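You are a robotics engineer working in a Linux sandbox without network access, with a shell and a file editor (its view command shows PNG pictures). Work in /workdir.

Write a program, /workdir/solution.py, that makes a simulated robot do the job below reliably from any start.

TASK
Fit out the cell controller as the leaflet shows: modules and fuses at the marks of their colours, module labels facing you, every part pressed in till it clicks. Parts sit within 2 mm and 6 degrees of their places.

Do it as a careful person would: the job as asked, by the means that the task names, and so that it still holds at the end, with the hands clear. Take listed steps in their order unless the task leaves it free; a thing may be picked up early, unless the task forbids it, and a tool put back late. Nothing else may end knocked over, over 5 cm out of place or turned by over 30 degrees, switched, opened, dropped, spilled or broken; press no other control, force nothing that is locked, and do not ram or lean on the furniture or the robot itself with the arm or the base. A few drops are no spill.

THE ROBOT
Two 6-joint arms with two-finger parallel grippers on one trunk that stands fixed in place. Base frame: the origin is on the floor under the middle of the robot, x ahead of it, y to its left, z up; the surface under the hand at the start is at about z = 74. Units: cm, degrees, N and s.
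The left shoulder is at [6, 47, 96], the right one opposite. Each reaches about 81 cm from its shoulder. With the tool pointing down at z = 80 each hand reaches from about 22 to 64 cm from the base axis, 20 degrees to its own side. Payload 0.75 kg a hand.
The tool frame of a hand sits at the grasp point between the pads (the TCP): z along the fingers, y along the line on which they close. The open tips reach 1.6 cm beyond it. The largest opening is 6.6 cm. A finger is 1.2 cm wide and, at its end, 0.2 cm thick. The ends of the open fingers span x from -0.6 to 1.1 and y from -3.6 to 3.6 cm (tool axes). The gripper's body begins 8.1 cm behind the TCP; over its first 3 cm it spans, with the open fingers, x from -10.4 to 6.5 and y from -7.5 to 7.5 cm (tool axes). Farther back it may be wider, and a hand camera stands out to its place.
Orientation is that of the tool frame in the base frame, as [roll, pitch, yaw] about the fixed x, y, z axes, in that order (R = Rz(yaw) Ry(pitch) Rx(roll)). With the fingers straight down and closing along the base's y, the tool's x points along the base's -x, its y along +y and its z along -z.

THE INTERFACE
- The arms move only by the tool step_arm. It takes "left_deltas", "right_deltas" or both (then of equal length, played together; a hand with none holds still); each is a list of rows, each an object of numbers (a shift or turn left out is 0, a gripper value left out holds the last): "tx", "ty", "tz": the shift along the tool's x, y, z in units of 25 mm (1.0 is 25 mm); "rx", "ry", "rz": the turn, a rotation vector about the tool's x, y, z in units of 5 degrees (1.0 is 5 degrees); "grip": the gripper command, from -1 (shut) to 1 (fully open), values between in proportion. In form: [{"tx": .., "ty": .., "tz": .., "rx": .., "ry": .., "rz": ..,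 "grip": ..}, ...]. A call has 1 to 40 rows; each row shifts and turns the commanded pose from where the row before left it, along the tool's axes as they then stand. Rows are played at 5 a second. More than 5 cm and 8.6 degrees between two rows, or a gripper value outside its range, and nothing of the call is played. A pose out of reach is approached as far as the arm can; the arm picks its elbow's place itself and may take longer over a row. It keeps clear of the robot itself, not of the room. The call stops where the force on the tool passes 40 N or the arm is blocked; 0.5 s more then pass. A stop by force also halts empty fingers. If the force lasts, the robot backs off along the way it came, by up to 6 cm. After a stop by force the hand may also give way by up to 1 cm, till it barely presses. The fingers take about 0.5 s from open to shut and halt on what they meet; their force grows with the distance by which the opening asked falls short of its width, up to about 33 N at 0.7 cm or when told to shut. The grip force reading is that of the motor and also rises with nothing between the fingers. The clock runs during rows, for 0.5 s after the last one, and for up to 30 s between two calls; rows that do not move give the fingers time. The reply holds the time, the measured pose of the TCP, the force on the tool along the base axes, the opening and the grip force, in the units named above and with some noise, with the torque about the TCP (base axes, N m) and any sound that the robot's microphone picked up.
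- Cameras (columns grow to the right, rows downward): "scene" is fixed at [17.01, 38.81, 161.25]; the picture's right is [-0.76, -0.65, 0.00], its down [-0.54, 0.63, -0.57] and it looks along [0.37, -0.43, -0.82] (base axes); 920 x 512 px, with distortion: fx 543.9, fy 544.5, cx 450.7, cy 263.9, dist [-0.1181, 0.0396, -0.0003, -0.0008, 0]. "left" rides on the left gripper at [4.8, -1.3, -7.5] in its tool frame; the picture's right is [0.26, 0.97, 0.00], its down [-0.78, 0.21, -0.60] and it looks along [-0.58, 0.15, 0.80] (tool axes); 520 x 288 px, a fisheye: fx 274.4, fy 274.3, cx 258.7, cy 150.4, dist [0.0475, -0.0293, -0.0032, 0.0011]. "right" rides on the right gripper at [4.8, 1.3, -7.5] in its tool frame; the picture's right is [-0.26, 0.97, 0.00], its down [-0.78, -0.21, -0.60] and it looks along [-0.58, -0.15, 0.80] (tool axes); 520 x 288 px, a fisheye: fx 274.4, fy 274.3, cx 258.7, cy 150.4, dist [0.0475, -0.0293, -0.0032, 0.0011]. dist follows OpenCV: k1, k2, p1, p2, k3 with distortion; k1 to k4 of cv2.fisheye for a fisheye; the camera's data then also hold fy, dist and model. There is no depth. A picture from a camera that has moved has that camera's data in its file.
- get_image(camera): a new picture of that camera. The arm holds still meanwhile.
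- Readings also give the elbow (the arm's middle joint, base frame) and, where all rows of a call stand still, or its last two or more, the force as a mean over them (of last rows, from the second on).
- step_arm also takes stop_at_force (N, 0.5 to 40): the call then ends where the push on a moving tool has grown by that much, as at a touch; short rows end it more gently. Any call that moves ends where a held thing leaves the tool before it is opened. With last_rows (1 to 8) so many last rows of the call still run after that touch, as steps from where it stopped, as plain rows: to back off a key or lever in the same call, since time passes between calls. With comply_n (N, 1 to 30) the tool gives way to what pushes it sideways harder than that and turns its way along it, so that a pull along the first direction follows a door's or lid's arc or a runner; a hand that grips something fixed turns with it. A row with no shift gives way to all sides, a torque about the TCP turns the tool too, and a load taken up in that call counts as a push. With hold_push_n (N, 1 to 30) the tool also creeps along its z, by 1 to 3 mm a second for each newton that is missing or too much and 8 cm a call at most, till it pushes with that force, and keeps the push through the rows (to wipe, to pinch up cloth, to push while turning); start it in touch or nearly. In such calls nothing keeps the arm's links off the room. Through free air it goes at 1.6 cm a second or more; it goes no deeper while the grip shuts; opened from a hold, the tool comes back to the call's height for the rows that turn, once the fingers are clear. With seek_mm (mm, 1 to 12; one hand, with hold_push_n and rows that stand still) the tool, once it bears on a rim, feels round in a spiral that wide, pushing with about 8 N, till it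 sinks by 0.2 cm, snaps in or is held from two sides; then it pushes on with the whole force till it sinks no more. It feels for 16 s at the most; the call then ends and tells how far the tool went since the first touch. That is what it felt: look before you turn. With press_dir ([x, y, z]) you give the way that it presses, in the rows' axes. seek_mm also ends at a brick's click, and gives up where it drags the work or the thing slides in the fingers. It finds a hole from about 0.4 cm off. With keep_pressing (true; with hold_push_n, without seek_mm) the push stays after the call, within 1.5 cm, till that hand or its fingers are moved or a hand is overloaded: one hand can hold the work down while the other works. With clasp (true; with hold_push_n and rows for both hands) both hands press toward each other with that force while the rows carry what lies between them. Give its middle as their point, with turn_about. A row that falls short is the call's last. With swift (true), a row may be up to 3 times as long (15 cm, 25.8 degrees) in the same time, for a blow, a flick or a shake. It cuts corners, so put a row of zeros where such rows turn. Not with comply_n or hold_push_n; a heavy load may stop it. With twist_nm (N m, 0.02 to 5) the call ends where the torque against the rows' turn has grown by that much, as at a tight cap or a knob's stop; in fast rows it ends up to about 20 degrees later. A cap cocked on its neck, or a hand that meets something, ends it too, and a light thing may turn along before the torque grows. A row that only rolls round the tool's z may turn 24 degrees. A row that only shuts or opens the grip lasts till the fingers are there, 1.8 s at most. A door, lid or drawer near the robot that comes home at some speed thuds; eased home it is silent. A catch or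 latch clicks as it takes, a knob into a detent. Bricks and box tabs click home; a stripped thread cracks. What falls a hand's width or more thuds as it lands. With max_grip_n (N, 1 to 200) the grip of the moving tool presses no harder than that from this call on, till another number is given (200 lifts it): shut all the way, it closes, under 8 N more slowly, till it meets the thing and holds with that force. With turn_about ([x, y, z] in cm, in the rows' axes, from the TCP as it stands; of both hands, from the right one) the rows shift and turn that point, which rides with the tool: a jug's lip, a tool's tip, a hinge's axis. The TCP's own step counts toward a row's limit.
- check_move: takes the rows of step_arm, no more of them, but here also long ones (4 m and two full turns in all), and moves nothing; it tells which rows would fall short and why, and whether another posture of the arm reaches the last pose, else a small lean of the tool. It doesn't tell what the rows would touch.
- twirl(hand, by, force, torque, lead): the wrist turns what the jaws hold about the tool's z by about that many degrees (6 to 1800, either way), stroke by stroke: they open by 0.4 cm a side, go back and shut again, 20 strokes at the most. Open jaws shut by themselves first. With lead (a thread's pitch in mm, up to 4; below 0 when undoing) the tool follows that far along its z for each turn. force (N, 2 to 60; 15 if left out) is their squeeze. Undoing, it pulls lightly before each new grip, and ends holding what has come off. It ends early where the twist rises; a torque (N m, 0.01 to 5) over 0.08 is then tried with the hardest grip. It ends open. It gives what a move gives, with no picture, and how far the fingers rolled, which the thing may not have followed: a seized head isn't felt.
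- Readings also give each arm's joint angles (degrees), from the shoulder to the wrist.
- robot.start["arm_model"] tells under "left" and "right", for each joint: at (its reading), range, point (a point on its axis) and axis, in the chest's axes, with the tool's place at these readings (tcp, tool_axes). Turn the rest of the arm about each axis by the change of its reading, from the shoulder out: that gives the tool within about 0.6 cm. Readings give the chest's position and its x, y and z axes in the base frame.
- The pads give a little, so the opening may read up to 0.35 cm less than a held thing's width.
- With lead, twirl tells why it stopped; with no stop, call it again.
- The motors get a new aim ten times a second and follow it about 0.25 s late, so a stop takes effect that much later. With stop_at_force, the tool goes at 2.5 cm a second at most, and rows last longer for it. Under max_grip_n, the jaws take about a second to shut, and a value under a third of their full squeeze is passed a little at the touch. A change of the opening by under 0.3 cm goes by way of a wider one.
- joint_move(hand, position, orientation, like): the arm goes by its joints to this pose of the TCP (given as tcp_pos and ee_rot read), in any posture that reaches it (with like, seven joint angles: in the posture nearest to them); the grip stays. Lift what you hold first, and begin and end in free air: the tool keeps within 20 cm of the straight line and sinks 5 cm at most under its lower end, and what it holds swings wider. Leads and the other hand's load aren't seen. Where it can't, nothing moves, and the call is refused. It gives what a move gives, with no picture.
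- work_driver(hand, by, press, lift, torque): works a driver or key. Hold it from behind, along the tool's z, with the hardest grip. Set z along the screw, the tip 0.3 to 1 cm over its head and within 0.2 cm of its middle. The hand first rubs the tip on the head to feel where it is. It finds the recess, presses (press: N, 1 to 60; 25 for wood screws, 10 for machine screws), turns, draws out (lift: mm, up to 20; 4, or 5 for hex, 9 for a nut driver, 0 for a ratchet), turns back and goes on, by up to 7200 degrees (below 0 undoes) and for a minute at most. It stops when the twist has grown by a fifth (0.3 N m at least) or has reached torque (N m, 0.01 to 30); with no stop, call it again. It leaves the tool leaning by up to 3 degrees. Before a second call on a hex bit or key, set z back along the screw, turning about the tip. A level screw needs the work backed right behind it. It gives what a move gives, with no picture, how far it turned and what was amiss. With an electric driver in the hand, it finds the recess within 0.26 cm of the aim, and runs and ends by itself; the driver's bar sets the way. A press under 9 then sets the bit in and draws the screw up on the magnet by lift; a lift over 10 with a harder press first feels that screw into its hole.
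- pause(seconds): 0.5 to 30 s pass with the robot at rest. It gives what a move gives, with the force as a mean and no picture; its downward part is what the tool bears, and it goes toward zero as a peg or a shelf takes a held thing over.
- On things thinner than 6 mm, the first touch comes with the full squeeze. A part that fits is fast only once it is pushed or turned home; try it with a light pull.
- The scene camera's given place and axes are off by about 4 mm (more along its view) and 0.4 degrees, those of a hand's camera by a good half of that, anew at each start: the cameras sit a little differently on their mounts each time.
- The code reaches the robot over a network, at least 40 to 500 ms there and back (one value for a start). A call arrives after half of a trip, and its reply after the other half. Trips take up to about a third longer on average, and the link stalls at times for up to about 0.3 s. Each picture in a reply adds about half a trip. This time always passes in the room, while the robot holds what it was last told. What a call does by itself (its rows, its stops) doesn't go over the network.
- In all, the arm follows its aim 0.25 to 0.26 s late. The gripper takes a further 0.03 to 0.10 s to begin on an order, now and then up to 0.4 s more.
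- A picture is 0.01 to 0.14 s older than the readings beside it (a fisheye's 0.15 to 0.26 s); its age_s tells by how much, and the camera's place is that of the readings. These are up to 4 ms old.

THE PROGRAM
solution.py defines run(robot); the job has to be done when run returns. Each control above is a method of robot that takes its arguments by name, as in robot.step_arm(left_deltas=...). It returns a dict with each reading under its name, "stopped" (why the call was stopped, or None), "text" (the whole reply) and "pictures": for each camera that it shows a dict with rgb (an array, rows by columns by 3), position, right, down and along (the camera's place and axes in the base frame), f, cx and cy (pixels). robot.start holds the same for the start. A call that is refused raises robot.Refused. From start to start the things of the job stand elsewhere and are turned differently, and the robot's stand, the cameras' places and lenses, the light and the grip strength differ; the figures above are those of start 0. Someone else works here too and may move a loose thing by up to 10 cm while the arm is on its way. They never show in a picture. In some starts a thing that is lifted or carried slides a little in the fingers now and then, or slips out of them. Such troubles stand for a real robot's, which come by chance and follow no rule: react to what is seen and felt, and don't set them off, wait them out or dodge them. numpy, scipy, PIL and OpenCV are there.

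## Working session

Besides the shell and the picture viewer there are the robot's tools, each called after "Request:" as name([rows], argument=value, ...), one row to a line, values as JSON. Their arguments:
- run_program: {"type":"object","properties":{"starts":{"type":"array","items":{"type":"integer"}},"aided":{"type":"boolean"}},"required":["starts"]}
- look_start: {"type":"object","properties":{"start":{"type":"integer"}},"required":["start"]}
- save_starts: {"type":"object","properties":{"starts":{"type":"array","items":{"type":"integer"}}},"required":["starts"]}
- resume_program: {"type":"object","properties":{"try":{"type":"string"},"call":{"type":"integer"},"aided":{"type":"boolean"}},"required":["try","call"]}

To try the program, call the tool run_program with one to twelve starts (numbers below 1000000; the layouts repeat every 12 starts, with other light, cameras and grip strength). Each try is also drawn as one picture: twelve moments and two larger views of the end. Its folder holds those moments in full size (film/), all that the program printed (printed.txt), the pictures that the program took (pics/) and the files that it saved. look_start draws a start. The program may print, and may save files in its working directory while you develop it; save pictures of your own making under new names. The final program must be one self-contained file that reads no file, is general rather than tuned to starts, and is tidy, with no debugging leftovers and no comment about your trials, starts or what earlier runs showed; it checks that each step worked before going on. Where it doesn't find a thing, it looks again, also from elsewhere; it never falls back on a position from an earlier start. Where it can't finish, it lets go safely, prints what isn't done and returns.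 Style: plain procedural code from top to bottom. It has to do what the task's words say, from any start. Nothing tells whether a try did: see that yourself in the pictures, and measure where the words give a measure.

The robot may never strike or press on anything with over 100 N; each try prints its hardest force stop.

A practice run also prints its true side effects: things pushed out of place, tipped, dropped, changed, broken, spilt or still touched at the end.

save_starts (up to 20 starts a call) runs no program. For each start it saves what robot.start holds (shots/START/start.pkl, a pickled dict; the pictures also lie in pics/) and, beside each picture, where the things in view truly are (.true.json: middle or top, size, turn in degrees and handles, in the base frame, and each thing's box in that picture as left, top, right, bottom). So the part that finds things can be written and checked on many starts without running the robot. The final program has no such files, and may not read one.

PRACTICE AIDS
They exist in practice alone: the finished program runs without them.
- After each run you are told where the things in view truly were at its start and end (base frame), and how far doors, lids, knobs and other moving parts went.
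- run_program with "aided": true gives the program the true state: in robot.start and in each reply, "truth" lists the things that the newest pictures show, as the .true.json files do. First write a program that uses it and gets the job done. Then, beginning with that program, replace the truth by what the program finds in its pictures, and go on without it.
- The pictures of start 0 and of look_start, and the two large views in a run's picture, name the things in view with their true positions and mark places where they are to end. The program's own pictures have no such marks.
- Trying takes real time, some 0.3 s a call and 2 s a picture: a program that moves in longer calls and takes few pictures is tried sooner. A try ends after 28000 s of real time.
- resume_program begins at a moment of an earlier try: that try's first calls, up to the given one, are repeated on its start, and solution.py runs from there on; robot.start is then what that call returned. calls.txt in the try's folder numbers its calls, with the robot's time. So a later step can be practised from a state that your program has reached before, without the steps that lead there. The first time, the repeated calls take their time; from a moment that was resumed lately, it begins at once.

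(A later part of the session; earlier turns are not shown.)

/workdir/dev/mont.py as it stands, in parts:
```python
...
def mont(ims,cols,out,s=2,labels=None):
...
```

```bash
cd /workdir; cat dev/exp5.py; ls runs/020_start4 | head -80; grep -v '^  mv' runs/020_start4/out.txt | cut -c1-260 | head -150
```

```text
trace()
lg0=let_go
def lg3(cell,arm,gap,thing):
    if thing['kind']=='plug' and 'merit' not in thing and 'pop' in cell['sounds']:
        P('PULL',cell['sounds']);rest=arm['command'].copy();lever=jacobian(arm,joints_of(arm),apply(tool_of(arm),TIP))[2]/100;z=tool_of(arm)[2,3];s=list(cell['sounds']);u=cell['unlatched']
        for f in (6,9,12,15,18,21,24):
            play(cell,arm,np.linspace(arm['command'],rest+f*lever/STIFFNESS,3)[1:]);dz=tool_of(arm)[2,3]-z;P('  pull',f,round(dz*10,1),arm['force'])
            if dz>.35 or len(cell['sounds'])>len(s): break
        look(cell,arm);P([(t['name'][:8],t['centre']) for t in LAST['truth'] if t['centre'][2]>78 and abs(t['centre'][1]-thing['pose'][1,3])<2])
        play(cell,arm,np.linspace(arm['command'],rest,4)[1:]);press(cell,arm);cell['unlatched']=u
    lg0(cell,arm,gap,thing)
let_go=lg3
def run(robot):
    cell=load(robot,'017_start4/cell251.pkl',251);cell['jobs']=job_list();cell['sounds']=[];cell['unlatched']=2
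    cell['zones']=dict(stand=cell['zones'][0]);fence_leaflet(cell)
    for j in cell['jobs'][:5]: j['part']=[t for t in cell['things'] if t['kind']==j['kind']][0]
    cell['out']=cell['arms'][1]
    secure(cell,cell['jobs'][3])
    for job in cell['jobs'][5:]:
        if not fit_part(cell,job) or NCALL[0]>760: print('not done',job['name']);break
calls.txt
cell267.pkl
cell281.pkl
cell341.pkl
cell343.pkl
cell379.pkl
cell408.pkl
cell422.pkl
cell452.pkl
cell480.pkl
cell510.pkl
cell538.pkl
cell561.pkl
cell586.pkl
cell609.pkl
cell628.pkl
cell653.pkl
film.png
out.txt
printed.txt
s253.pkl
s253.png
s261.pkl
s261.png
s292.pkl
s292.png
s302.pkl
s302.png
s314.pkl
s314.png
s326.pkl
s326.png
s352.pkl
s352.png
s362.pkl
s362.png
s373.pkl
s373.png
s391.pkl
s391.png
s402.pkl
s402.png
s432.pkl
s432.png
s465.pkl
s465.png
s490.pkl
s490.png
s520.pkl
s520.png
s548.pkl
s548.png
s573.pkl
s573.png
s597.pkl
s597.png
s620.pkl
s620.png
s640.pkl
s640.png
s662.pkl
s662.png
solution.py
 seat 253 [-0.31  0.04 -0.16  0.08 -0.01 -0.07]
  # 258 heard: snap
  press 258 None q1 55.4
REPRESS 259 drive module ['snap'] 1
 seat 261 [ 0.15 -0.2  -0.17 -0.03 -0.23 -0.01]
  # 265 heard: snap
  press 266 None q1 55.4
REPRESS 267 input module ['snap'] 0
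CHOOSE 267 621.3 rear transceiver 0.1 ('left', False, 15, 1.4, ([1., 1.]), ([0. , 0. , 4.3]), ([65.69, 23.96, 74.48]), ([34.4 , -8.81, 73.98]), (10.8))
 spot 270 True [65.73 23.91 74.53] -0.4 0.1
 pick 274 True 1.35 [-0.04  0.    4.2 ]
 hold 276 0.67 28 [ 0.68 -0.99  0.75 -0.1  -0.11 -0.03] true-est [-0.12 -1.71  1.49] tilt 1/1
 down 281 [34.52 -8.93 73.98]
CHOOSE 281 656.2 rear transceiver 0.7 ('right', True, 60, 1.4, ([1., 1.]), ([0. , 0. , 4.3]), ([34.52, -8.93, 73.98]), ([60.6 , -1.16, 80.25]), (4.5))
 spot 284 True [34.6  -9.09 73.95] -44.2 0.0
 pick 289 True 1.37 [-0.05 -0.    4.42]
 hold 292 0.94 67 [ 1.47 -0.49 -0.78 -0.74 -0.98 -0.12] true-est [-0.06 -1.65  0.99] tilt 12/13
 seat 292 [-0.29 -0.4  -0.82 -0.01  0.21  0.27]
  # 296 heard: pop
 hold 302 0.92 67 [ 0.88  0.83 -0.33  0.62 -0.57 -0.02] true-est [ 0.24 -2.57  1.18] tilt 13/14
 seat 302 [-0.29 -0.15 -0.77 -0.34  0.24  0.09]
  # 310 heard: snap
 hold 314 0.9 66 [ 0.24  0.24  0.04  0.35 -0.22  0.03] true-est [ 0.3  -2.22  1.16] tilt 13/14
 seat 314 [-0.75 -0.43 -0.48 -0.01  0.22  0.15]
 hold 326 0.92 68 [-0.01  0.16 -0.09  0.17  0.12  0.03] true-est [ 0.1  -2.03  1.65] tilt 12/13
 seat 326 [-0.51 -0.47 -0.51 -0.11  0.29  0.15]
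RESULT rear transceiver False [] 0
 hold 336 0.81 58 [-0.29  0.22  0.5  -0.01 -0.14  0.14] true-est [ 0.06 -0.5   1.33] tilt 1/0
 down 341 [ 34.36 -14.65  73.98]
CHOOSE 341 823.4 rear transceiver 0.1 ('right', True, 60, 1.4, ([1., 1.]), ([0. , 0. , 4.3]), ([ 34.36, -14.65,  73.98]), ([60.6 , -1.16, 80.25]), (4.5))
 spot 343 True [ 34.3  -14.51  73.95] -44.2 0.0
 pick 343 False 4.35 False
CHOOSE 343 826.3 rear transceiver 0.1 ('right', True, 55, 1.4, ([1., 1.]), ([0. , 0. , 4.3]), ([ 34.3 , -14.51,  73.95]), ([60.6 , -1.16, 80.25]), (4.8))
 spot 345 True [ 34.34 -14.48  73.91] -44.9 0.0
 pick 349 True 1.35 [0.11 0.   4.19]
 hold 352 0.92 61 [ 0.86  0.05 -0.51 -0.33 -0.69 -0.12] true-est [ 0.41 -2.38  1.04] tilt 12/13
 seat 352 [-0.47 -0.57 -0.52 -0.15  0.26  0.05]
 hold 362 0.88 58 [-0.18 -0.06  1.18  0.35 -0.61  0.04] true-est [ 0.76 -1.22  0.43] tilt 13/13
 seat 362 [-0.32 -0.52 -0.61 -0.21  0.14  0.15]
  # 365 heard: pop
 seated [ 1.44 -1.42  9.05 -0.1  -0.25 -0.47]
RESULT rear transceiver True ['pop'] 1
 seat 373 [-0.13 -0.08 -0.03 -0.05 -0.08  0.05]
  # 377 heard: snap
  press 378 None q1 61.7
REPRESS 379 rear transceiver ['snap'] 0
CHOOSE 379 919.2 front transceiver 0.0 ('left', True, 60, 1.4, ([1., 1.]), ([0. , 0. , 4.3]), ([65.7 , 19.87, 74.48]), ([57.99, -1.17, 80.25]), (6.0))
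 spot 382 True [65.53 19.93 74.49] 0.6 0.1
 pick 388 True 1.35 [0.08 0.   4.33]
 hold 391 0.97 74 [ 0.97  0.04 -2.21  0.82 -0.16  0.16] true-est [ 0.55 -1.64  1.42] tilt 11/12
 seat 391 [-0.24  0.08 -0.58  0.18 -0.13 -0.01]
 seated [-0.3  -0.08 10.21 -0.09  0.29 -0.13]
RESULT front transceiver True [] 1
 seat 402 [-0.32  0.25 -0.73 -0.   -0.09  0.1 ]
  # 406 heard: snap
  press 407 None q1 60.7
REPRESS 408 front transceiver ['snap'] 0
CHOOSE 408 990.6 plug of the power module 1.0 ('right', False, 0, 1.74, ([1., 1.]), ([0.  , 0.  , 1.95]), ([ 45.09, -32.13,  73.89]), ([38.39, -2.8 , 73.98]), (7.6))
 spot 411 True [ 45.28 -32.34  74.03] -20.5 0.1
 pick 415 True 1.7 [-0.04  0.    1.93]
 hold 417 0.7 97 [-0.28 -0.68  0.84 -0.9  -0.76  0.41] true-est [ 0.34 -0.38  0.91] tilt 1/2
 down 422 [38.59 -2.76 73.98]
CHOOSE 422 1026.7 plug of the power module 0.7 ('left', True, 45, 1.74, ([1., 1.]), ([0.  , 0.  , 1.95]), ([38.59, -2.76, 73.98]), ([59.3 ,  3.43, 80.6 ]), (1.6))
 spot 425 True [38.54 -2.71 74.08] 0.1 0.1
 pick 429 True 1.69 [-0.02  0.    2.11]
 hold 432 0.77 90 [-1.57 -0.07  1.07  0.26  1.96 -0.24] true-est [ 0.98 -2.04 -0.74] tilt 9/9
 seat 432 [-0.84 -0.37 -0.33  0.14 -0.11  0.06]
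  # 438 heard: pop
  # 439 heard: snap
  press 441 [ 0.41 -0.5   1.65  0.02 -0.14 -0.13] q1 60.3
PULL ['pop', 'snap']
  pull 6 1.2 [-6.5  5.3 -0.2]
  pull 9 0.9 [ 1.6 -5.6  0.2]
  pull 12 1.0 [ 1.1 -3.5 -2.7]
  pull 15 2.3 [-0.2 -1.6 -3.9]
  pull 18 7.3 [ 0.5 -2.6 -4. ]
[('power mo', [59.1, 3.1, 79.2]), ('terminal', [59.7, 3.0, 82.7])]
  press 449 [ 0.58  0.17  1.36 -0.11 -0.34 -0.28] q1 60.0
 seated [ 0.58  0.17  1.36 -0.11 -0.34 -0.28]
RESULT plug of the power module True ['pop', 'snap'] 0
CHOOSE 452 1093.6 plug of the input module 0.1 ('right', True, 35, 1.74, ([1., 1.]), ([0.  , 0.  , 1.95]), ([ 44.36, -39.75,  73.9 ]), ([59.31, -5.77, 80.6 ]), (1.1))
 spot 455 True [ 44.43 -39.96  73.99] -26.6 0.1
 pick 462 True 1.67 [-0.01 -0.    2.03]
 hold 465 0.9 110 [ 0.39 -0.37  1.97 -0.41 -0.32  0.14] true-est [ 0.49 -1.44 -1.02] tilt 11/10
 seat 465 [-0.2  -0.09  0.17  0.01 -0.24  0.08]
  # 468 heard: pop
  # 470 heard: snap
  press 471 [ 0.92  0.42  0.92 -0.29 -0.34  0.13] q1 59.4
PULL ['pop', 'snap']
  pull 6 0.2 [-4.2 -3.9 -0.6]
  pull 9 1.5 [-4.6 -4.5 -1.9]
  pull 12 4.4 [-1.8 -1.  -1.8]
[('input mo', [59.0, -5.9, 78.8]), ('terminal', [59.5, -5.9, 82.3])]
  press 477 [ 2.08 -0.01  1.39  0.03 -0.35 -0.14] q1 59.4
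 seated [ 2.08 -0.01  1.39  0.03 -0.35 -0.14]
RESULT plug of the input module True ['pop', 'snap'] 0
CHOOSE 480 1156.7 plug of the drive module 0.1 ('right', True, 20, 1.74, ([1., 1.]), ([0.  , 0.  , 1.95]), ([ 42.54, -20.94,  73.97]), ([ 59.32, -10.37,  80.6 ]), (0.9))
 spot 482 True [ 42.6  -21.    74.05] 9.2 0.1
 pick 487 True 1.68 [-0.05  0.    1.87]
 hold 490 0.89 96 [-0.08 -0.01  0.95  0.02 -0.41 -0.23] true-est [ 0.33 -2.07 -1.16] tilt 11/11
 seat 490 [-0.34  0.26  0.42 -0.02 -0.15 -0.01]
  # 495 heard: pop
  # 496 heard: snap
  press 498 [ 1.12  0.04  0.82  0.06 -0.22  0.11] q1 60.0
PULL ['pop', 'snap']
  pull 6 0.1 [ 0.  -0.8  1.7]
  pull 9 0.3 [-5.5 -5.5 -1.3]
  pull 12 1.4 [0.1 1.4 1.1]
  pull 15 2.8 [-3.8 -4.1 -3.1]
  pull 18 3.2 [-6.7 -4.7 -3.5]
  pull 21 7.6 [ 4.5  2.9 -3.6]
[('terminal', [59.8, -10.4, 82.7]), ('drive mo', [59.1, -10.5, 79.1])]
  press 507 [ 2.6  -0.06  1.15  0.24 -0.53  0.07] q1 59.9
 seated [ 2.6  -0.06  1.15  0.24 -0.53  0.07]
RESULT plug of the drive module True ['pop', 'snap'] 0
CHOOSE 510 1216.8 plug of the safety module 0.0 ('right', True, 15, 1.74, ([1., 1.]), ([0.  , 0.  , 1.95]), ([ 46.92, -26.58,  74.06]), ([ 59.33, -14.97,  80.6 ]), (0.3))
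 spot 512 True [ 46.94 -26.54  74.1 ] 17.1 0.1
 pick 517 True 1.69 [0.13 0.   2.  ]
 hold 520 0.97 95 [ 0.32  0.28  0.21 -0.11  0.01 -0.24] true-est [ 0.21 -2.47 -0.31] tilt 10/10
 seat 520 [ 0.25  0.13  1.45  0.29 -0.13 -0.06]
  # 526 heard: pop
  # 529 heard: snap
  press 530 [-0.54 -0.12 -1.34  0.27  0.14  0.28] q1 53.9
PULL ['pop', 'snap']
  pull 6 3.0 [-7.4 -3.9  0. ]
  pull 9 5.1 [-8.5 -4.4 -1.9]
[('terminal', [59.4, -15.2, 82.4]), ('safety m', [59.0, -15.2, 78.9])]
  press 535 [-0.38  0.63 -1.12  0.18  0.45  0.17] q1 54.4
 seated [-0.38  0.63 -1.12  0.18  0.45  0.17]
RESULT plug of the safety module True ['pop', 'snap'] 0
CHOOSE 538 1272.4 relay 1 0.3 ('right', True, 45, 2.71, ([1. , 0.7]), ([0. , 0. , 3.4]), ([ 54.48, -36.78,  73.89]), ([51.08,  3.42, 75.58]), (4.6))
 spot 541 True [ 54.62 -37.06  74.02] -24.8 0.1
 pick 545 True 2.68 [ 0.   -0.17  3.32]
 hold 548 0.86 85 [ 0.09 -0.28  0.57  0.15 -0.68 -0.04] true-est [-0.5  -1.43  1.11] tilt 11/11
 seat 548 [ 0.53 -0.74 -0.1  -0.19 -0.46 -0.21]
  # 558 heard: snap
  press 558 [ 0.22  1.61 -1.21  0.64  0.09  0.24] q1 63.1
 seated [ 0.22  1.61 -1.21  0.64  0.09  0.24]
RESULT relay 1 True ['snap'] 0
CHOOSE 561 1334.5 relay 2 0.1 ('right', True, 25, 2.14, ([1. , 0.7]), ([0. , 0. , 2.6]), ([ 57.43, -28.63,  73.99]), ([51.08, -1.18, 75.58]), (0.7))
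 spot 564 True [ 57.35 -28.71  74.06] 3.1 0.1
 pick 570 True 2.11 [-0.11 -0.    3.04]
 hold 573 0.77 72 [-0.78 -0.97  0.58 -1.25  0.51 -0.65] true-est [-0.35 -0.84  0.18] tilt 10/10
 seat 573 [ 0.33 -0.52 -0.56 -0.21  0.01  0.01]
  # 583 heard: snap
  press 583 [-0.12 -0.86  0.01 -0.26  0.4  -0.08] q1 60.4
 seated [-0.12 -0.86  0.01 -0.26  0.4  -0.08]
RESULT relay 2 True ['snap'] 0
CHOOSE 586 1396.7 relay 3 0.1 ('right', True, 10, 2.71, ([1., 1.]), ([0. , 0. , 2.6]), ([ 54.57, -21.82,  73.98]), ([51.09, -5.78, 75.58]), (2.5))
 spot 588 True [ 54.62 -21.97  74.01] 33.2 0.1
```

```bash
cd /workdir; for d in runs/004_* runs/008_* runs/009_* runs/020_*; do echo $d $(wc -l < $d/calls.txt) $(stat -c '%y' $d/solution.py | cut -c12-19) $(stat -c '%y' $d/calls.txt | cut -c12-19) $(stat -c '%y' $d/film.png | cut -c12-19); done; tail -3 runs/020_start4/calls.txt | cut -c1-200; cat runs/020_start4/printed.txt | head -20; nproc; free -g
```

```text
runs/004_start0 205 05:47:21 00:00:00 00:00:00
runs/004_start5 205 05:47:22 00:00:00 00:00:00
runs/004_start9 205 05:47:22 00:00:00 00:00:00
runs/008_start2 71 06:25:35 00:00:00 00:00:00
runs/008_start7 68 06:25:37 00:00:00 00:00:00
runs/009_start4 80 06:40:32 00:00:00 00:00:00
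runs/020_start4 673 08:41:34 00:00:00 00:00:00
671 1603.9 s step_arm
672 1606.0 s step_arm
673 1608.6 s step_arm
2
               total        used        free      shared  buff/cache   available
Mem:               3           0           3           0           0           3
Swap:              0           0           0
```

```bash
cd /workdir; awk '/^CHOOSE 281/,/^CHOOSE 422/' runs/020_start4/out.txt | cut -c1-200
```

```text
CHOOSE 281 656.2 rear transceiver 0.7 ('right', True, 60, 1.4, ([1., 1.]), ([0. , 0. , 4.3]), ([34.52, -8.93, 73.98]), ([60.6 , -1.16, 80.25]), (4.5))
 spot 284 True [34.6  -9.09 73.95] -44.2 0.0
 pick 289 True 1.37 [-0.05 -0.    4.42]
 hold 292 0.94 67 [ 1.47 -0.49 -0.78 -0.74 -0.98 -0.12] true-est [-0.06 -1.65  0.99] tilt 12/13
 seat 292 [-0.29 -0.4  -0.82 -0.01  0.21  0.27]
  mv 293 aim [-2.5 -2.5  5. ] at [-3.1 -1.5  3.7] rot [ 8.4 -8.8 -0. ] F [ 0.4  2.  -2.3]
  mv 294 aim [-2.5 -2.5 -4.5] at [-1.8 -3.9 -1.6] rot [ 8.6 -9.1  0.4] F [-3.  -3.8  3.9]
  mv 295 aim [ 1.5  1.5 -5. ] at [ 0.3  0.7 -1.5] rot [ 7.4 -7.7 -0.1] F [ 1.7  2.  -0.8]
  # 296 heard: pop
  mv 296 aim [ 3.5  3.5 -6. ] at [ 1.3  4.  -0.1] rot [ 6.2 -6.3 -0.2] F [ 0.9  0.6 -1.3]
  mv 297 aim [ 5.5  5.5 -7. ] at [3.7 3.6 0.1] rot [ 4.7 -5.2 -0.2] F [-1.6 -3.6  3.2]
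  mv 298 aim [ 2.8  2.8 -7.5] at [-0.2  3.3  1.3] rot [-0.2 -0.7 -0.2] F [-3.6 -3.2  4.4]
  mv 299 aim [-0.5 -0.5 -9. ] at [-6.2  1.9  1.7] rot [-0.2 -1.  -0.6] F [-5.5 -7.4  6.4]
  mv 301 aim [-3. -3. 11.] at [-3.  -5.1 13.4] rot [ 9.1 -9.1  0.3] F [ 4.7  5.9 -2.8]
 hold 302 0.92 67 [ 0.88  0.83 -0.33  0.62 -0.57 -0.02] true-est [ 0.24 -2.57  1.18] tilt 13/14
 seat 302 [-0.29 -0.15 -0.77 -0.34  0.24  0.09]
  mv 303 aim [-3. -3.  5.] at [-1.  -3.   2.9] rot [ 8.9 -8.9  0.1] F [-4.2 -4.6  0.8]
  mv 304 aim [-3. -3.  5.] at [-3.  -1.   2.5] rot [ 8.5 -8.8 -0.3] F [-4.7 -5.6  1.1]
  mv 305 aim [-3. -3.  5.] at [-4.  -2.9  8.1] rot [ 9.2 -9.2 -0.1] F [ 4.2  5.2 -2.1]
  mv 306 aim [-3.  -3.  -4.5] at [-4.9 -2.5 -0.5] rot [ 9.2 -9.5  0.3] F [-2.7 -3.4  3.9]
  mv 307 aim [ 1.5  1.5 -5. ] at [ 0.7 -1.7 -0.2] rot [ 7.7 -7.6  0.3] F [ 3.4  4.5 -2.5]
  mv 308 aim [ 3.5  3.5 -6. ] at [0.3 2.7 0. ] rot [ 6.1 -6.5 -0. ] F [-1.7 -2.4  2.5]
  mv 309 aim [ 5.5  5.6 -6.9] at [2.8 3.3 0.2] rot [ 4.8 -5.3 -0.1] F [-1.  -3.9  3.4]
  # 310 heard: snap
  mv 310 aim [ 2.8  2.8 -7.5] at [ 1.   2.8 -0.3] rot [-0.  -0.8  0. ] F [-5.6 -6.4  3.7]
  mv 311 aim [-0.5 -0.4 -9. ] at [-1.8  0.3 -1.2] rot [ 0.1 -0.6 -0.1] F [-6.5 -5.6  4.4]
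  mv 313 aim [-4.  -4.1 11. ] at [-3.7 -7.1 15.8] rot [ 9.6 -9.3  0.3] F [ 4.3  6.7 -2.5]
 hold 314 0.9 66 [ 0.24  0.24  0.04  0.35 -0.22  0.03] true-est [ 0.3  -2.22  1.16] tilt 13/14
 seat 314 [-0.75 -0.43 -0.48 -0.01  0.22  0.15]
  mv 315 aim [-4. -4.  5.] at [-6.2 -2.2  6.9] rot [ 9.2 -9.4  0.1] F [-1.3 -1.9  0.1]
  mv 316 aim [-4. -4.  5.] at [-1.5 -4.8  2.1] rot [ 8.6 -8.6  0.1] F [-3.8 -4.4  0.8]
  mv 317 aim [-4. -4.  5.] at [-4.6 -3.9  3.9] rot [ 9.1 -8.8 -0.1] F [ 4.3  5.2 -2.9]
  mv 318 aim [-4.  -4.  -4.5] at [-3.4 -5.  -1.3] rot [ 9.5 -9.1 -0. ] F [0.8 0.1 1.3]
  mv 319 aim [ 1.5  1.5 -5. ] at [ 3.4  0.5 -0.7] rot [ 7.2 -7.1  0.1] F [ 1.6  1.3 -1.2]
  mv 320 aim [ 3.5  3.5 -6. ] at [ 3.3  2.  -0.8] rot [ 6.2 -6.2  0. ] F [-2.8 -2.9  2.9]
  mv 321 aim [ 5.5  5.5 -7. ] at [ 4.3  3.8 -1. ] rot [ 4.9 -4.9  0.1] F [-4.2 -3.9  3.9]
  mv 322 aim [ 2.8  2.8 -7.5] at [ 0.6  3.7 -0.4] rot [ 0.3 -0.6 -0.5] F [-5.7 -6.1  3.7]
  mv 323 aim [-0.5 -0.5 -9. ] at [-2.6  1.7 -0.7] rot [ 0.2 -0.6 -0.3] F [-5.6 -7.3  4.6]
  mv 325 aim [-1.5 -1.5 11. ] at [ 0.2 -4.6 10.9] rot [ 9.1 -9.   0.6] F [ 4.1  4.8 -2.7]
 hold 326 0.92 68 [-0.01  0.16 -0.09  0.17  0.12  0.03] true-est [ 0.1  -2.03  1.65] tilt 12/13
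 seat 326 [-0.51 -0.47 -0.51 -0.11  0.29  0.15]
  mv 327 aim [-1.5 -1.5  5. ] at [-1.1 -0.3  1.6] rot [ 9.2 -8.5 -0.3] F [-3.3 -3.9  0.6]
  mv 328 aim [-1.5 -1.5 -4.5] at [-1.6 -1.7 -2.2] rot [ 8.8 -9.2 -0.3] F [-2.8 -3.2  0.9]
  mv 329 aim [ 1.5  1.5 -5. ] at [-0.1  0.4 -0.8] rot [ 7.5 -7.7  0.1] F [ 3.2  4.5 -2.2]
  mv 330 aim [ 3.5  3.5 -6. ] at [ 1.5  3.  -0.9] rot [ 5.8 -6.3  0.1] F [-0.9 -2.1  4.3]
  mv 331 aim [ 5.5  5.5 -7. ] at [ 2.8  5.8 -0.9] rot [ 4.5 -5.  -0.2] F [-3.2 -4.5  3.5]
  mv 332 aim [ 2.8  2.8 -7.5] at [ 0.3  5.8 -0.6] rot [-0.1 -0.7 -0.1] F [-4.7 -5.1  3.8]
  mv 333 aim [-0.5 -0.5 -9. ] at [-1.6  1.5 -0.8] rot [-0.4 -0.4 -0.2] F [-5.1 -7.2  4.7]
RESULT rear transceiver False [] 0
 hold 336 0.81 58 [-0.29  0.22  0.5  -0.01 -0.14  0.14] true-est [ 0.06 -0.5   1.33] tilt 1/0
 down 341 [ 34.36 -14.65  73.98]
CHOOSE 341 823.4 rear transceiver 0.1 ('right', True, 60, 1.4, ([1., 1.]), ([0. , 0. , 4.3]), ([ 34.36, -14.65,  73.98]), ([60.6 , -1.16, 80.25]), (4.5))
 spot 343 True [ 34.3  -14.51  73.95] -44.2 0.0
 pick 343 False 4.35 False
CHOOSE 343 826.3 rear transceiver 0.1 ('right', True, 55, 1.4, ([1., 1.]), ([0. , 0. , 4.3]), ([ 34.3 , -14.51,  73.95]), ([60.6 , -1.16, 80.25]), (4.8))
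 spot 345 True [ 34.34 -14.48  73.91] -44.9 0.0
 pick 349 True 1.35 [0.11 0.   4.19]
 hold 352 0.92 61 [ 0.86  0.05 -0.51 -0.33 -0.69 -0.12] true-est [ 0.41 -2.38  1.04] tilt 12/13
 seat 352 [-0.47 -0.57 -0.52 -0.15  0.26  0.05]
  mv 353 aim [-2.5 -2.5  5. ] at [-2.  -2.7  0.6] rot [ 8.7 -8.8  0.1] F [-3.7 -4.3  1.8]
  mv 354 aim [-2.5 -2.5 -4.5] at [-3.6 -3.1 -0.8] rot [ 9.1 -9.3  0.1] F [0.3 0.  1.3]
  mv 355 aim [ 1.5  1.5 -5. ] at [-0.4  1.7 -0.5] rot [ 7.3 -7.7 -0.2] F [ 3.3  3.8 -1.7]
  mv 356 aim [ 3.5  3.5 -6. ] at [ 0.8  4.2 -0.7] rot [ 6.1 -6.6 -0.2] F [-3.4 -4.8  4. ]
  mv 357 aim [ 5.5  5.5 -7. ] at [ 3.9  4.2 -0.6] rot [ 4.7 -5.3 -0.1] F [-1.  -4.4  3.7]
  mv 358 aim [ 2.8  2.8 -7.5] at [ 0.3  3.3 -0. ] rot [ 0.  -0.9 -0. ] F [-2.1 -2.9  4.2]
  mv 359 aim [-0.5 -0.5 -9. ] at [-3.3  0.2 -0.3] rot [ 0.2 -0.9 -0.3] F [-5.3 -6.5  5.7]
  mv 361 aim [-3. -3. 11.] at [-2.4 -6.2 11. ] rot [ 8.7 -9.1  0.3] F [ 4.7  6.7 -3. ]
 hold 362 0.88 58 [-0.18 -0.06  1.18  0.35 -0.61  0.04] true-est [ 0.76 -1.22  0.43] tilt 13/13
 seat 362 [-0.32 -0.52 -0.61 -0.21  0.14  0.15]
  mv 363 aim [-3. -3.  5.] at [-4.3 -3.7 10.8] rot [ 9.4 -9.6  0.2] F [-0.3 -0.4  1.9]
  mv 364 aim [-3.  -3.  -4.5] at [-4.9 -2.3 -0.3] rot [ 9.1 -9.5  0. ] F [-5.3 -5.4  5.2]
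  # 365 heard: pop
  mv 365 aim [ 1.5  1.5 -5. ] at [ 1.3  1.6 -3.2] rot [ 7.1 -7.4 -0.4] F [ 2.4  1.8 -1.7]
  mv 366 aim [ 0.8  0.8 -7.5] at [  0.8   2.7 -10.7] rot [-0.   0.2 -0.5] F [-5.7 -6.4  2. ]
  mv 367 aim [-0.5 -0.5 -9. ] at [ -0.8   1.8 -11.7] rot [-0.3  0.1 -0.6] F [-2.3 -3.   1.5]
  mv 368 aim [ -0.4  -0.4 -20. ] at [ -1.8   1.  -21. ] rot [-0.1 -0.2 -0.5] F [0.5 1.5 1. ]
 seated [ 1.44 -1.42  9.05 -0.1  -0.25 -0.47]
RESULT rear transceiver True ['pop'] 1
 seat 373 [-0.13 -0.08 -0.03 -0.05 -0.08  0.05]
  # 377 heard: snap
  press 378 None q1 61.7
REPRESS 379 rear transceiver ['snap'] 0
CHOOSE 379 919.2 front transceiver 0.0 ('left', True, 60, 1.4, ([1., 1.]), ([0. , 0. , 4.3]), ([65.7 , 19.87, 74.48]), ([57.99, -1.17, 80.25]), (6.0))
 spot 382 True [65.53 19.93 74.49] 0.6 0.1
 pick 388 True 1.35 [0.08 0.   4.33]
 hold 391 0.97 74 [ 0.97  0.04 -2.21  0.82 -0.16  0.16] true-est [ 0.55 -1.64  1.42] tilt 11/12
 seat 391 [-0.24  0.08 -0.58  0.18 -0.13 -0.01]
  mv 392 aim [-2.5 -2.5  5. ] at [-3.5 -1.6  3.7] rot [-8.9 -9.   0. ] F [-0.1 -1.1  1.8]
  mv 393 aim [-2.5 -2.5 -4.5] at [-3.  -3.4 -1.5] rot [-9.2 -9.3 -0.3] F [-4.6  5.5  3.3]
  mv 394 aim [ 1.5  1.5 -5. ] at [ 2.   1.3 -4.3] rot [-7.4 -7.5  0. ] F [ 4.3 -5.  -3.4]
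  mv 395 aim [ 0.7  0.8 -7.5] at [ 1.2  1.7 -9.4] rot [-0.1  0.2  0.2] F [-3.1  4.3  1.5]
  mv 396 aim [-0.5 -0.5 -9. ] at [  0.6   0.8 -11.9] rot [ 0.2  0.4 -0. ] F [-5.1  6.8  0.8]
  mv 397 aim [ -0.5  -0.4 -20. ] at [ -0.3  -0.5 -19.8] rot [-0.1  0.3 -0.1] F [-2.6  3.5  0.9]
 seated [-0.3  -0.08 10.21 -0.09  0.29 -0.13]
RESULT front transceiver True [] 1
 seat 402 [-0.32  0.25 -0.73 -0.   -0.09  0.1 ]
  # 406 heard: snap
  press 407 None q1 60.7
REPRESS 408 front transceiver ['snap'] 0
CHOOSE 408 990.6 plug of the power module 1.0 ('right', False, 0, 1.74, ([1., 1.]), ([0.  , 0.  , 1.95]), ([ 45.09, -32.13,  73.89]), ([38.39, -2.8 , 73.98]), (7.6))
 spot 411 True [ 45.28 -32.34  74.03] -20.5 0.1
 pick 415 True 1.7 [-0.04  0.    1.93]
 hold 417 0.7 97 [-0.28 -0.68  0.84 -0.9  -0.76  0.41] true-est [ 0.34 -0.38  0.91] tilt 1/2
 down 422 [38.59 -2.76 73.98]
CHOOSE 422 1026.7 plug of the power module 0.7 ('left', True, 45, 1.74, ([1., 1.]), ([0.  , 0.  , 1.95]), ([38.59, -2.76, 73.98]), ([59.3 ,  3.43, 80.6 ]), (1.6))
```

```bash
cd /workdir; awk '/^CHOOSE 586/,0' runs/020_start4/out.txt | cut -c1-200; cat dev/t10.py | head -50
```

```text
CHOOSE 586 1396.7 relay 3 0.1 ('right', True, 10, 2.71, ([1., 1.]), ([0. , 0. , 2.6]), ([ 54.57, -21.82,  73.98]), ([51.09, -5.78, 75.58]), (2.5))
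 spot 588 True [ 54.62 -21.97  74.01] 33.2 0.1
 pick 594 True 2.7 [ 0.   -0.07  2.59]
 hold 597 0.76 73 [ 0.4  -0.4   1.06 -0.62 -1.03  0.16] true-est [-0.56 -2.43  0.07] tilt 11/11
 seat 597 [ 0.28 -0.18  0.59  0.17  0.01 -0.13]
  mv 598 aim [-2.5 -2.5  5. ] at [-3.  -0.7  4.2] rot [ 8.7 -6.8 -0.2] F [-0.2  0.4  0.7]
  mv 599 aim [-2.5 -2.5  5. ] at [-0.9 -2.9  2.9] rot [ 8.8 -6.6  0.1] F [-4.3 -3.6  0.3]
  mv 600 aim [-2.5 -2.5 -4.5] at [-2.9 -1.1 -2.1] rot [ 9.  -6.5 -0.2] F [-2.7 -1.9  2.7]
  mv 601 aim [ 1.5  1.5 -5. ] at [-0.8 -0.3 -1.5] rot [ 7.9 -6.1  0.1] F [-1.1 -0.6  0.3]
  mv 602 aim [ 3.5  3.5 -6. ] at [ 1.3  1.7 -0.4] rot [ 6.5 -4.8  0.3] F [-3.1 -3.4  3.2]
  mv 603 aim [ 5.5  5.5 -7. ] at [ 3.2  2.6 -0.3] rot [ 5.3 -3.8  0.1] F [-4.6 -3.2  4. ]
  mv 604 aim [ 2.8  2.7 -7.5] at [ 1.8  0.7 -0.4] rot [ 0.7 -0.1  0.3] F [-5.5 -5.3  6.9]
  mv 605 aim [-0.5 -0.5 -9. ] at [-1.2 -0.5 -3.4] rot [0.2 0.3 0.3] F [-7.7 -8.8  6.2]
  # 606 heard: snap
  press 606 [ 0.44  0.16 -1.33 -0.01  0.23  0.26] q1 62.4
 seated [ 0.44  0.16 -1.33 -0.01  0.23  0.26]
RESULT relay 3 True ['snap'] 0
CHOOSE 609 1454.0 red fuse 0.2 ('right', True, 20, 2.6, ([1. , 0.7]), ([0.  , 0.  , 1.95]), ([ 63.58, -21.49,  73.98]), ([ 51.1 , -10.98,  75.58]), (2.7))
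 spot 611 True [ 63.45 -21.51  73.98] -26.6 0.0
 pick 617 True 2.59 [ 0.   -0.21  1.72]
 hold 620 0.97 70 [-0.61 -0.65  5.78 -2.38 -0.11 -0.06] true-est [ 0.21 -1.7  -5.2 ] tilt 12/10
 seat 620 [ 0.4  -0.51  0.57 -0.29  0.01 -0.24]
 UNSUITED
RESULT red fuse False ['snap'] 0
 hold 623 0.97 71 [-0.41 -0.45 -1.79 -0.42  0.27 -0.1 ] true-est [-0.07 -0.73 -1.99] tilt 2/1
 down 628 [34.42  3.52 73.98]
CHOOSE 628 1499.0 red fuse 0.0 ('right', True, 10, 2.6, ([1., 1.]), ([0.  , 0.  , 1.95]), ([34.42,  3.52, 73.98]), ([ 51.1 , -10.98,  75.58]), (1.8))
 spot 630 True [34.48  3.69 74.02] -45.0 0.0
 pick 636 True 2.56 [0.   0.09 2.04]
 hold 640 0.98 85 [ 0.78  0.5   1.5  -0.62 -0.12 -0.25] true-est [-1.04 -2.69 -3.05] tilt 12/11
 seat 640 [ 0.45 -0.25  0.65  0.14  0.06 -0.12]
  mv 641 aim [-2.5 -2.5  5. ] at [-3.3  1.   4.3] rot [ 8.7 -6.9 -0.2] F [0.4 0.5 0.5]
  mv 642 aim [-2.5 -2.5  5. ] at [-1.2  1.4  2.7] rot [ 8.6 -6.5 -0.1] F [-2.9 -1.9  1.1]
  mv 643 aim [-2.5 -2.5  5. ] at [-0.1 -1.   2. ] rot [ 8.6 -6.4  0.1] F [-3.5 -3.5  1.3]
  mv 644 aim [-2.5 -2.5 -4.5] at [-4.2 -2.  -0. ] rot [ 9.3 -7.  -0.2] F [-3.9 -2.9  5.9]
  mv 645 aim [ 1.5  1.5 -5. ] at [-1.3 -1.  -0.5] rot [ 7.9 -6.1 -0.2] F [-1.5  0.   3.1]
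  mv 646 aim [ 3.5  3.5 -6. ] at [-0.8 -1.  -0.4] rot [ 7.  -5.6 -0.2] F [2.  0.6 2.7]
  mv 647 aim [ 5.5  5.5 -7. ] at [-0.3 -1.3 -0.3] rot [ 5.9 -5.1  0.1] F [2.4 2.  1.3]
  mv 648 aim [ 2.8  2.7 -7.5] at [-0.8 -1.4 -0.9] rot [ 1.  -0.9  0.3] F [-2.7 -2.6  6.8]
  # 649 heard: snap
  mv 649 aim [-0.5 -0.5 -9. ] at [-1.2 -1.5 -3.6] rot [ 0.5 -0.2  0.1] F [-3.9 -3.7  6.5]
  press 650 [ 1.1   1.08  0.92  0.27 -0.22  0.28] q1 52.4
 seated [ 1.1   1.08  0.92  0.27 -0.22  0.28]
RESULT red fuse True ['snap'] 0
CHOOSE 653 1558.8 blue fuse 0.0 ('right', True, 10, 1.43, ([1., 1.]), ([0.  , 0.  , 1.95]), ([ 52.06, -28.36,  74.16]), ([ 51.11, -15.18,  75.58]), (0.1))
 spot 655 True [ 52.05 -28.46  74.15] -22.6 0.0
 pick 659 True 1.36 [-0.03 -0.    1.9 ]
 hold 662 0.86 36 [ 1.2  -0.5   0.27 -0.54 -2.02 -0.25] true-est [-0.88 -1.04 -1.2 ] tilt 11/12
 seat 662 [ 0.53 -0.35  0.52 -0.07 -0.15 -0.06]
  mv 663 aim [-2.5 -2.5  5. ] at [-1.8 -2.6  4.8] rot [ 8.9 -6.8  0.2] F [-3.9 -2.8  1.8]
  mv 664 aim [-2.5 -2.5 -4.5] at [-4.8 -2.3 -1.2] rot [ 9.  -7.2  0.4] F [-1.3 -1.9  2.5]
  mv 665 aim [ 1.5  1.5 -5. ] at [-1.2  0.3 -1.6] rot [ 7.6 -6.   0.4] F [-1.5 -2.7  1.8]
  mv 666 aim [ 3.5  3.5 -6. ] at [-0.9  0.3 -1. ] rot [ 6.7 -5.2  0.2] F [-0.7 -1.3  2.3]
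  mv 667 aim [ 5.5  5.5 -7. ] at [-0.9  0.1 -1.6] rot [ 5.4 -4.7  0.3] F [1.  0.3 3.2]
  mv 668 aim [ 2.7  2.8 -7.5] at [-1.   0.  -1.9] rot [ 0.6 -0.7  0.3] F [-2.1 -2.2  4.5]
  mv 669 aim [-0.5 -0.5 -9. ] at [-1.9 -0.1 -2.8] rot [ 0.2 -0.2  0.3] F [-7.7 -6.5  8.5]
  # 670 heard: snap
  press 670 [ 1.08 -0.5  -0.36 -0.19  0.15  0.05] q1 47.0
 seated [ 1.08 -0.5  -0.36 -0.19  0.15  0.05]
RESULT blue fuse True ['snap'] 0
from ev import *
ims=[]
for n in (1176,1194,1228,781,1142,530):
    im=cv2.imread(f'../runs/019_start4/s{n}.png')[110:410,370:690];ims.append((255*(im/255.)**.8).astype('u1'))
mont(ims,3,'../v/a.png',1.5)
```

```bash
cd /workdir/dev; cat ev.py mont.py; rm -f ../v/a.png; cat > t11.py <<'E'
from ev import *
ims=[]
for n in (620,640,662,292,432,573):
    im=cv2.imread(f'../runs/020_start4/s{n}.png')[110:410,370:690];ims.append((255*(im/255.)**.8).astype('u1'))
mont(ims,3,'../v/a.png',1.5)
E
python3 t11.py; ls ../runs/*/s*.pkl | wc -l
```

```text
from lib import *
import json,glob
from mont import mont
def truth(st):
    th={};out=[]
    for c in ['scene','left','right']:
        for t in json.load(open(f'/workdir/shots/{st%12}/pics/000_{c}.true.json'))['things']: th[(t['name'],tuple(t['centre']))]=t
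    for (n,c),t in sorted(th.items()):
        k={'terminal':'plug','plug-in':'fuse'}.get(n.split()[0],n.split()[0])
        out.append(dict(kind=k,pose=pose([c[0],c[1],t['foot_top_z'][0]],turn(Z,(t['yaw']+90)*DEG))))
    return out
def views(run):
    cell=pickle.load(open(f'/workdir/runs/{run}/cell.pkl','rb'));out=[]
    for side,q,op,v in pickle.load(open(f'/workdir/runs/{run}/views.pkl','rb')):
        if side=='scene': out.append(make_view(v,v['camera'],cell['table']));continue
        arm=cell['arms'][side=='right'];T=forward(arm,q+arm['offset']);out.append(make_view(v,T@mount_of(arm),cell['table'],T,op))
    return cell,out
if __name__=='__main__':
  ims=[]
  for run in sys.argv[1:]:
    cell,V=views(run);TT=truth(int(run.split('start')[1]));side=[s for s,*_ in pickle.load(open(f'/workdir/runs/{run}/views.pkl','rb'))]
    idx=[i for i in range(len(V)) if i in range(10,15) or i>=25]
    for i in idx:
        v=V[i];t=time.time();F=[];o=[]
        for k in list(SIZE)[:-1]:
            for p in find_parts(v,k,[cell['plate']]):
                F.append(p);c=[t for t in TT if t['kind']==k or t['kind']=='fuse' and k in('red','blue')]
                d=min([(np.linalg.norm((t['pose']-p['pose'])[:2,3]),wrapped(yaw_of(t['pose'])-yaw_of(p['pose']))/DEG) for t in c],default=(0,0))
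                o.append(f"{k[:3]} {p['quality']:.2f}"+(f" b{p['brightness']:.0f}" if HUE_OF[k]=='neutral' else '')+(f" !{d[0]:.1f},{d[1]:.0f}" if d[0]>1 or abs(d[1])>5 else ''))
        print(run,i,round(time.time()-t,1),'; '.join(o));ims.append(overlay(v,F,[cell['plate']],1)[:288,:520])
        if i in(11,26): ims.append(np.array([(98,125,88),(128,128,128),(200,80,0),(0,220,220),(0,120,250),(0,0,200),(200,0,200),(0,200,0)],'u1')[v['hues']])
  mont(ims[:12],3,'../v/a.png',1)
import sys,cv2,numpy as np
def mont(ims,cols,out,s=2,labels=None):
    h=max(i.shape[0] for i in ims); w=max(i.shape[1] for i in ims)
    L=[]
    for k,i in enumerate(ims):
        c=np.zeros((h,w,3),np.uint8); c[:i.shape[0],:i.shape[1]]=i
        if s!=1: c=cv2.resize(c,None,fx=s,fy=s,interpolation=cv2.INTER_CUBIC)
        if labels: cv2.putText(c,str(labels[k]),(4,16),0,.5,(0,255,255),1)
        L.append(c)
    while len(L)%cols: L.append(L[0]*0)
    cv2.imwrite(out,np.vstack([np.hstack(L[i:i+cols]) for i in range(0,len(L),cols)]))
if __name__=='__main__':
    cols=int(sys.argv[1]); s=float(sys.argv[2]); fs=sys.argv[3:]
    ims=[cv2.imread(f[:-1] if f.endswith('r') else f) for f in fs]
    ims=[i[::-1,::-1] if f.endswith('r') else i for i,f in zip(ims,fs)]
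    mont(ims,cols,'/workdir/v/a.png',s,[f.split('/')[-1] for f in fs])
121
```

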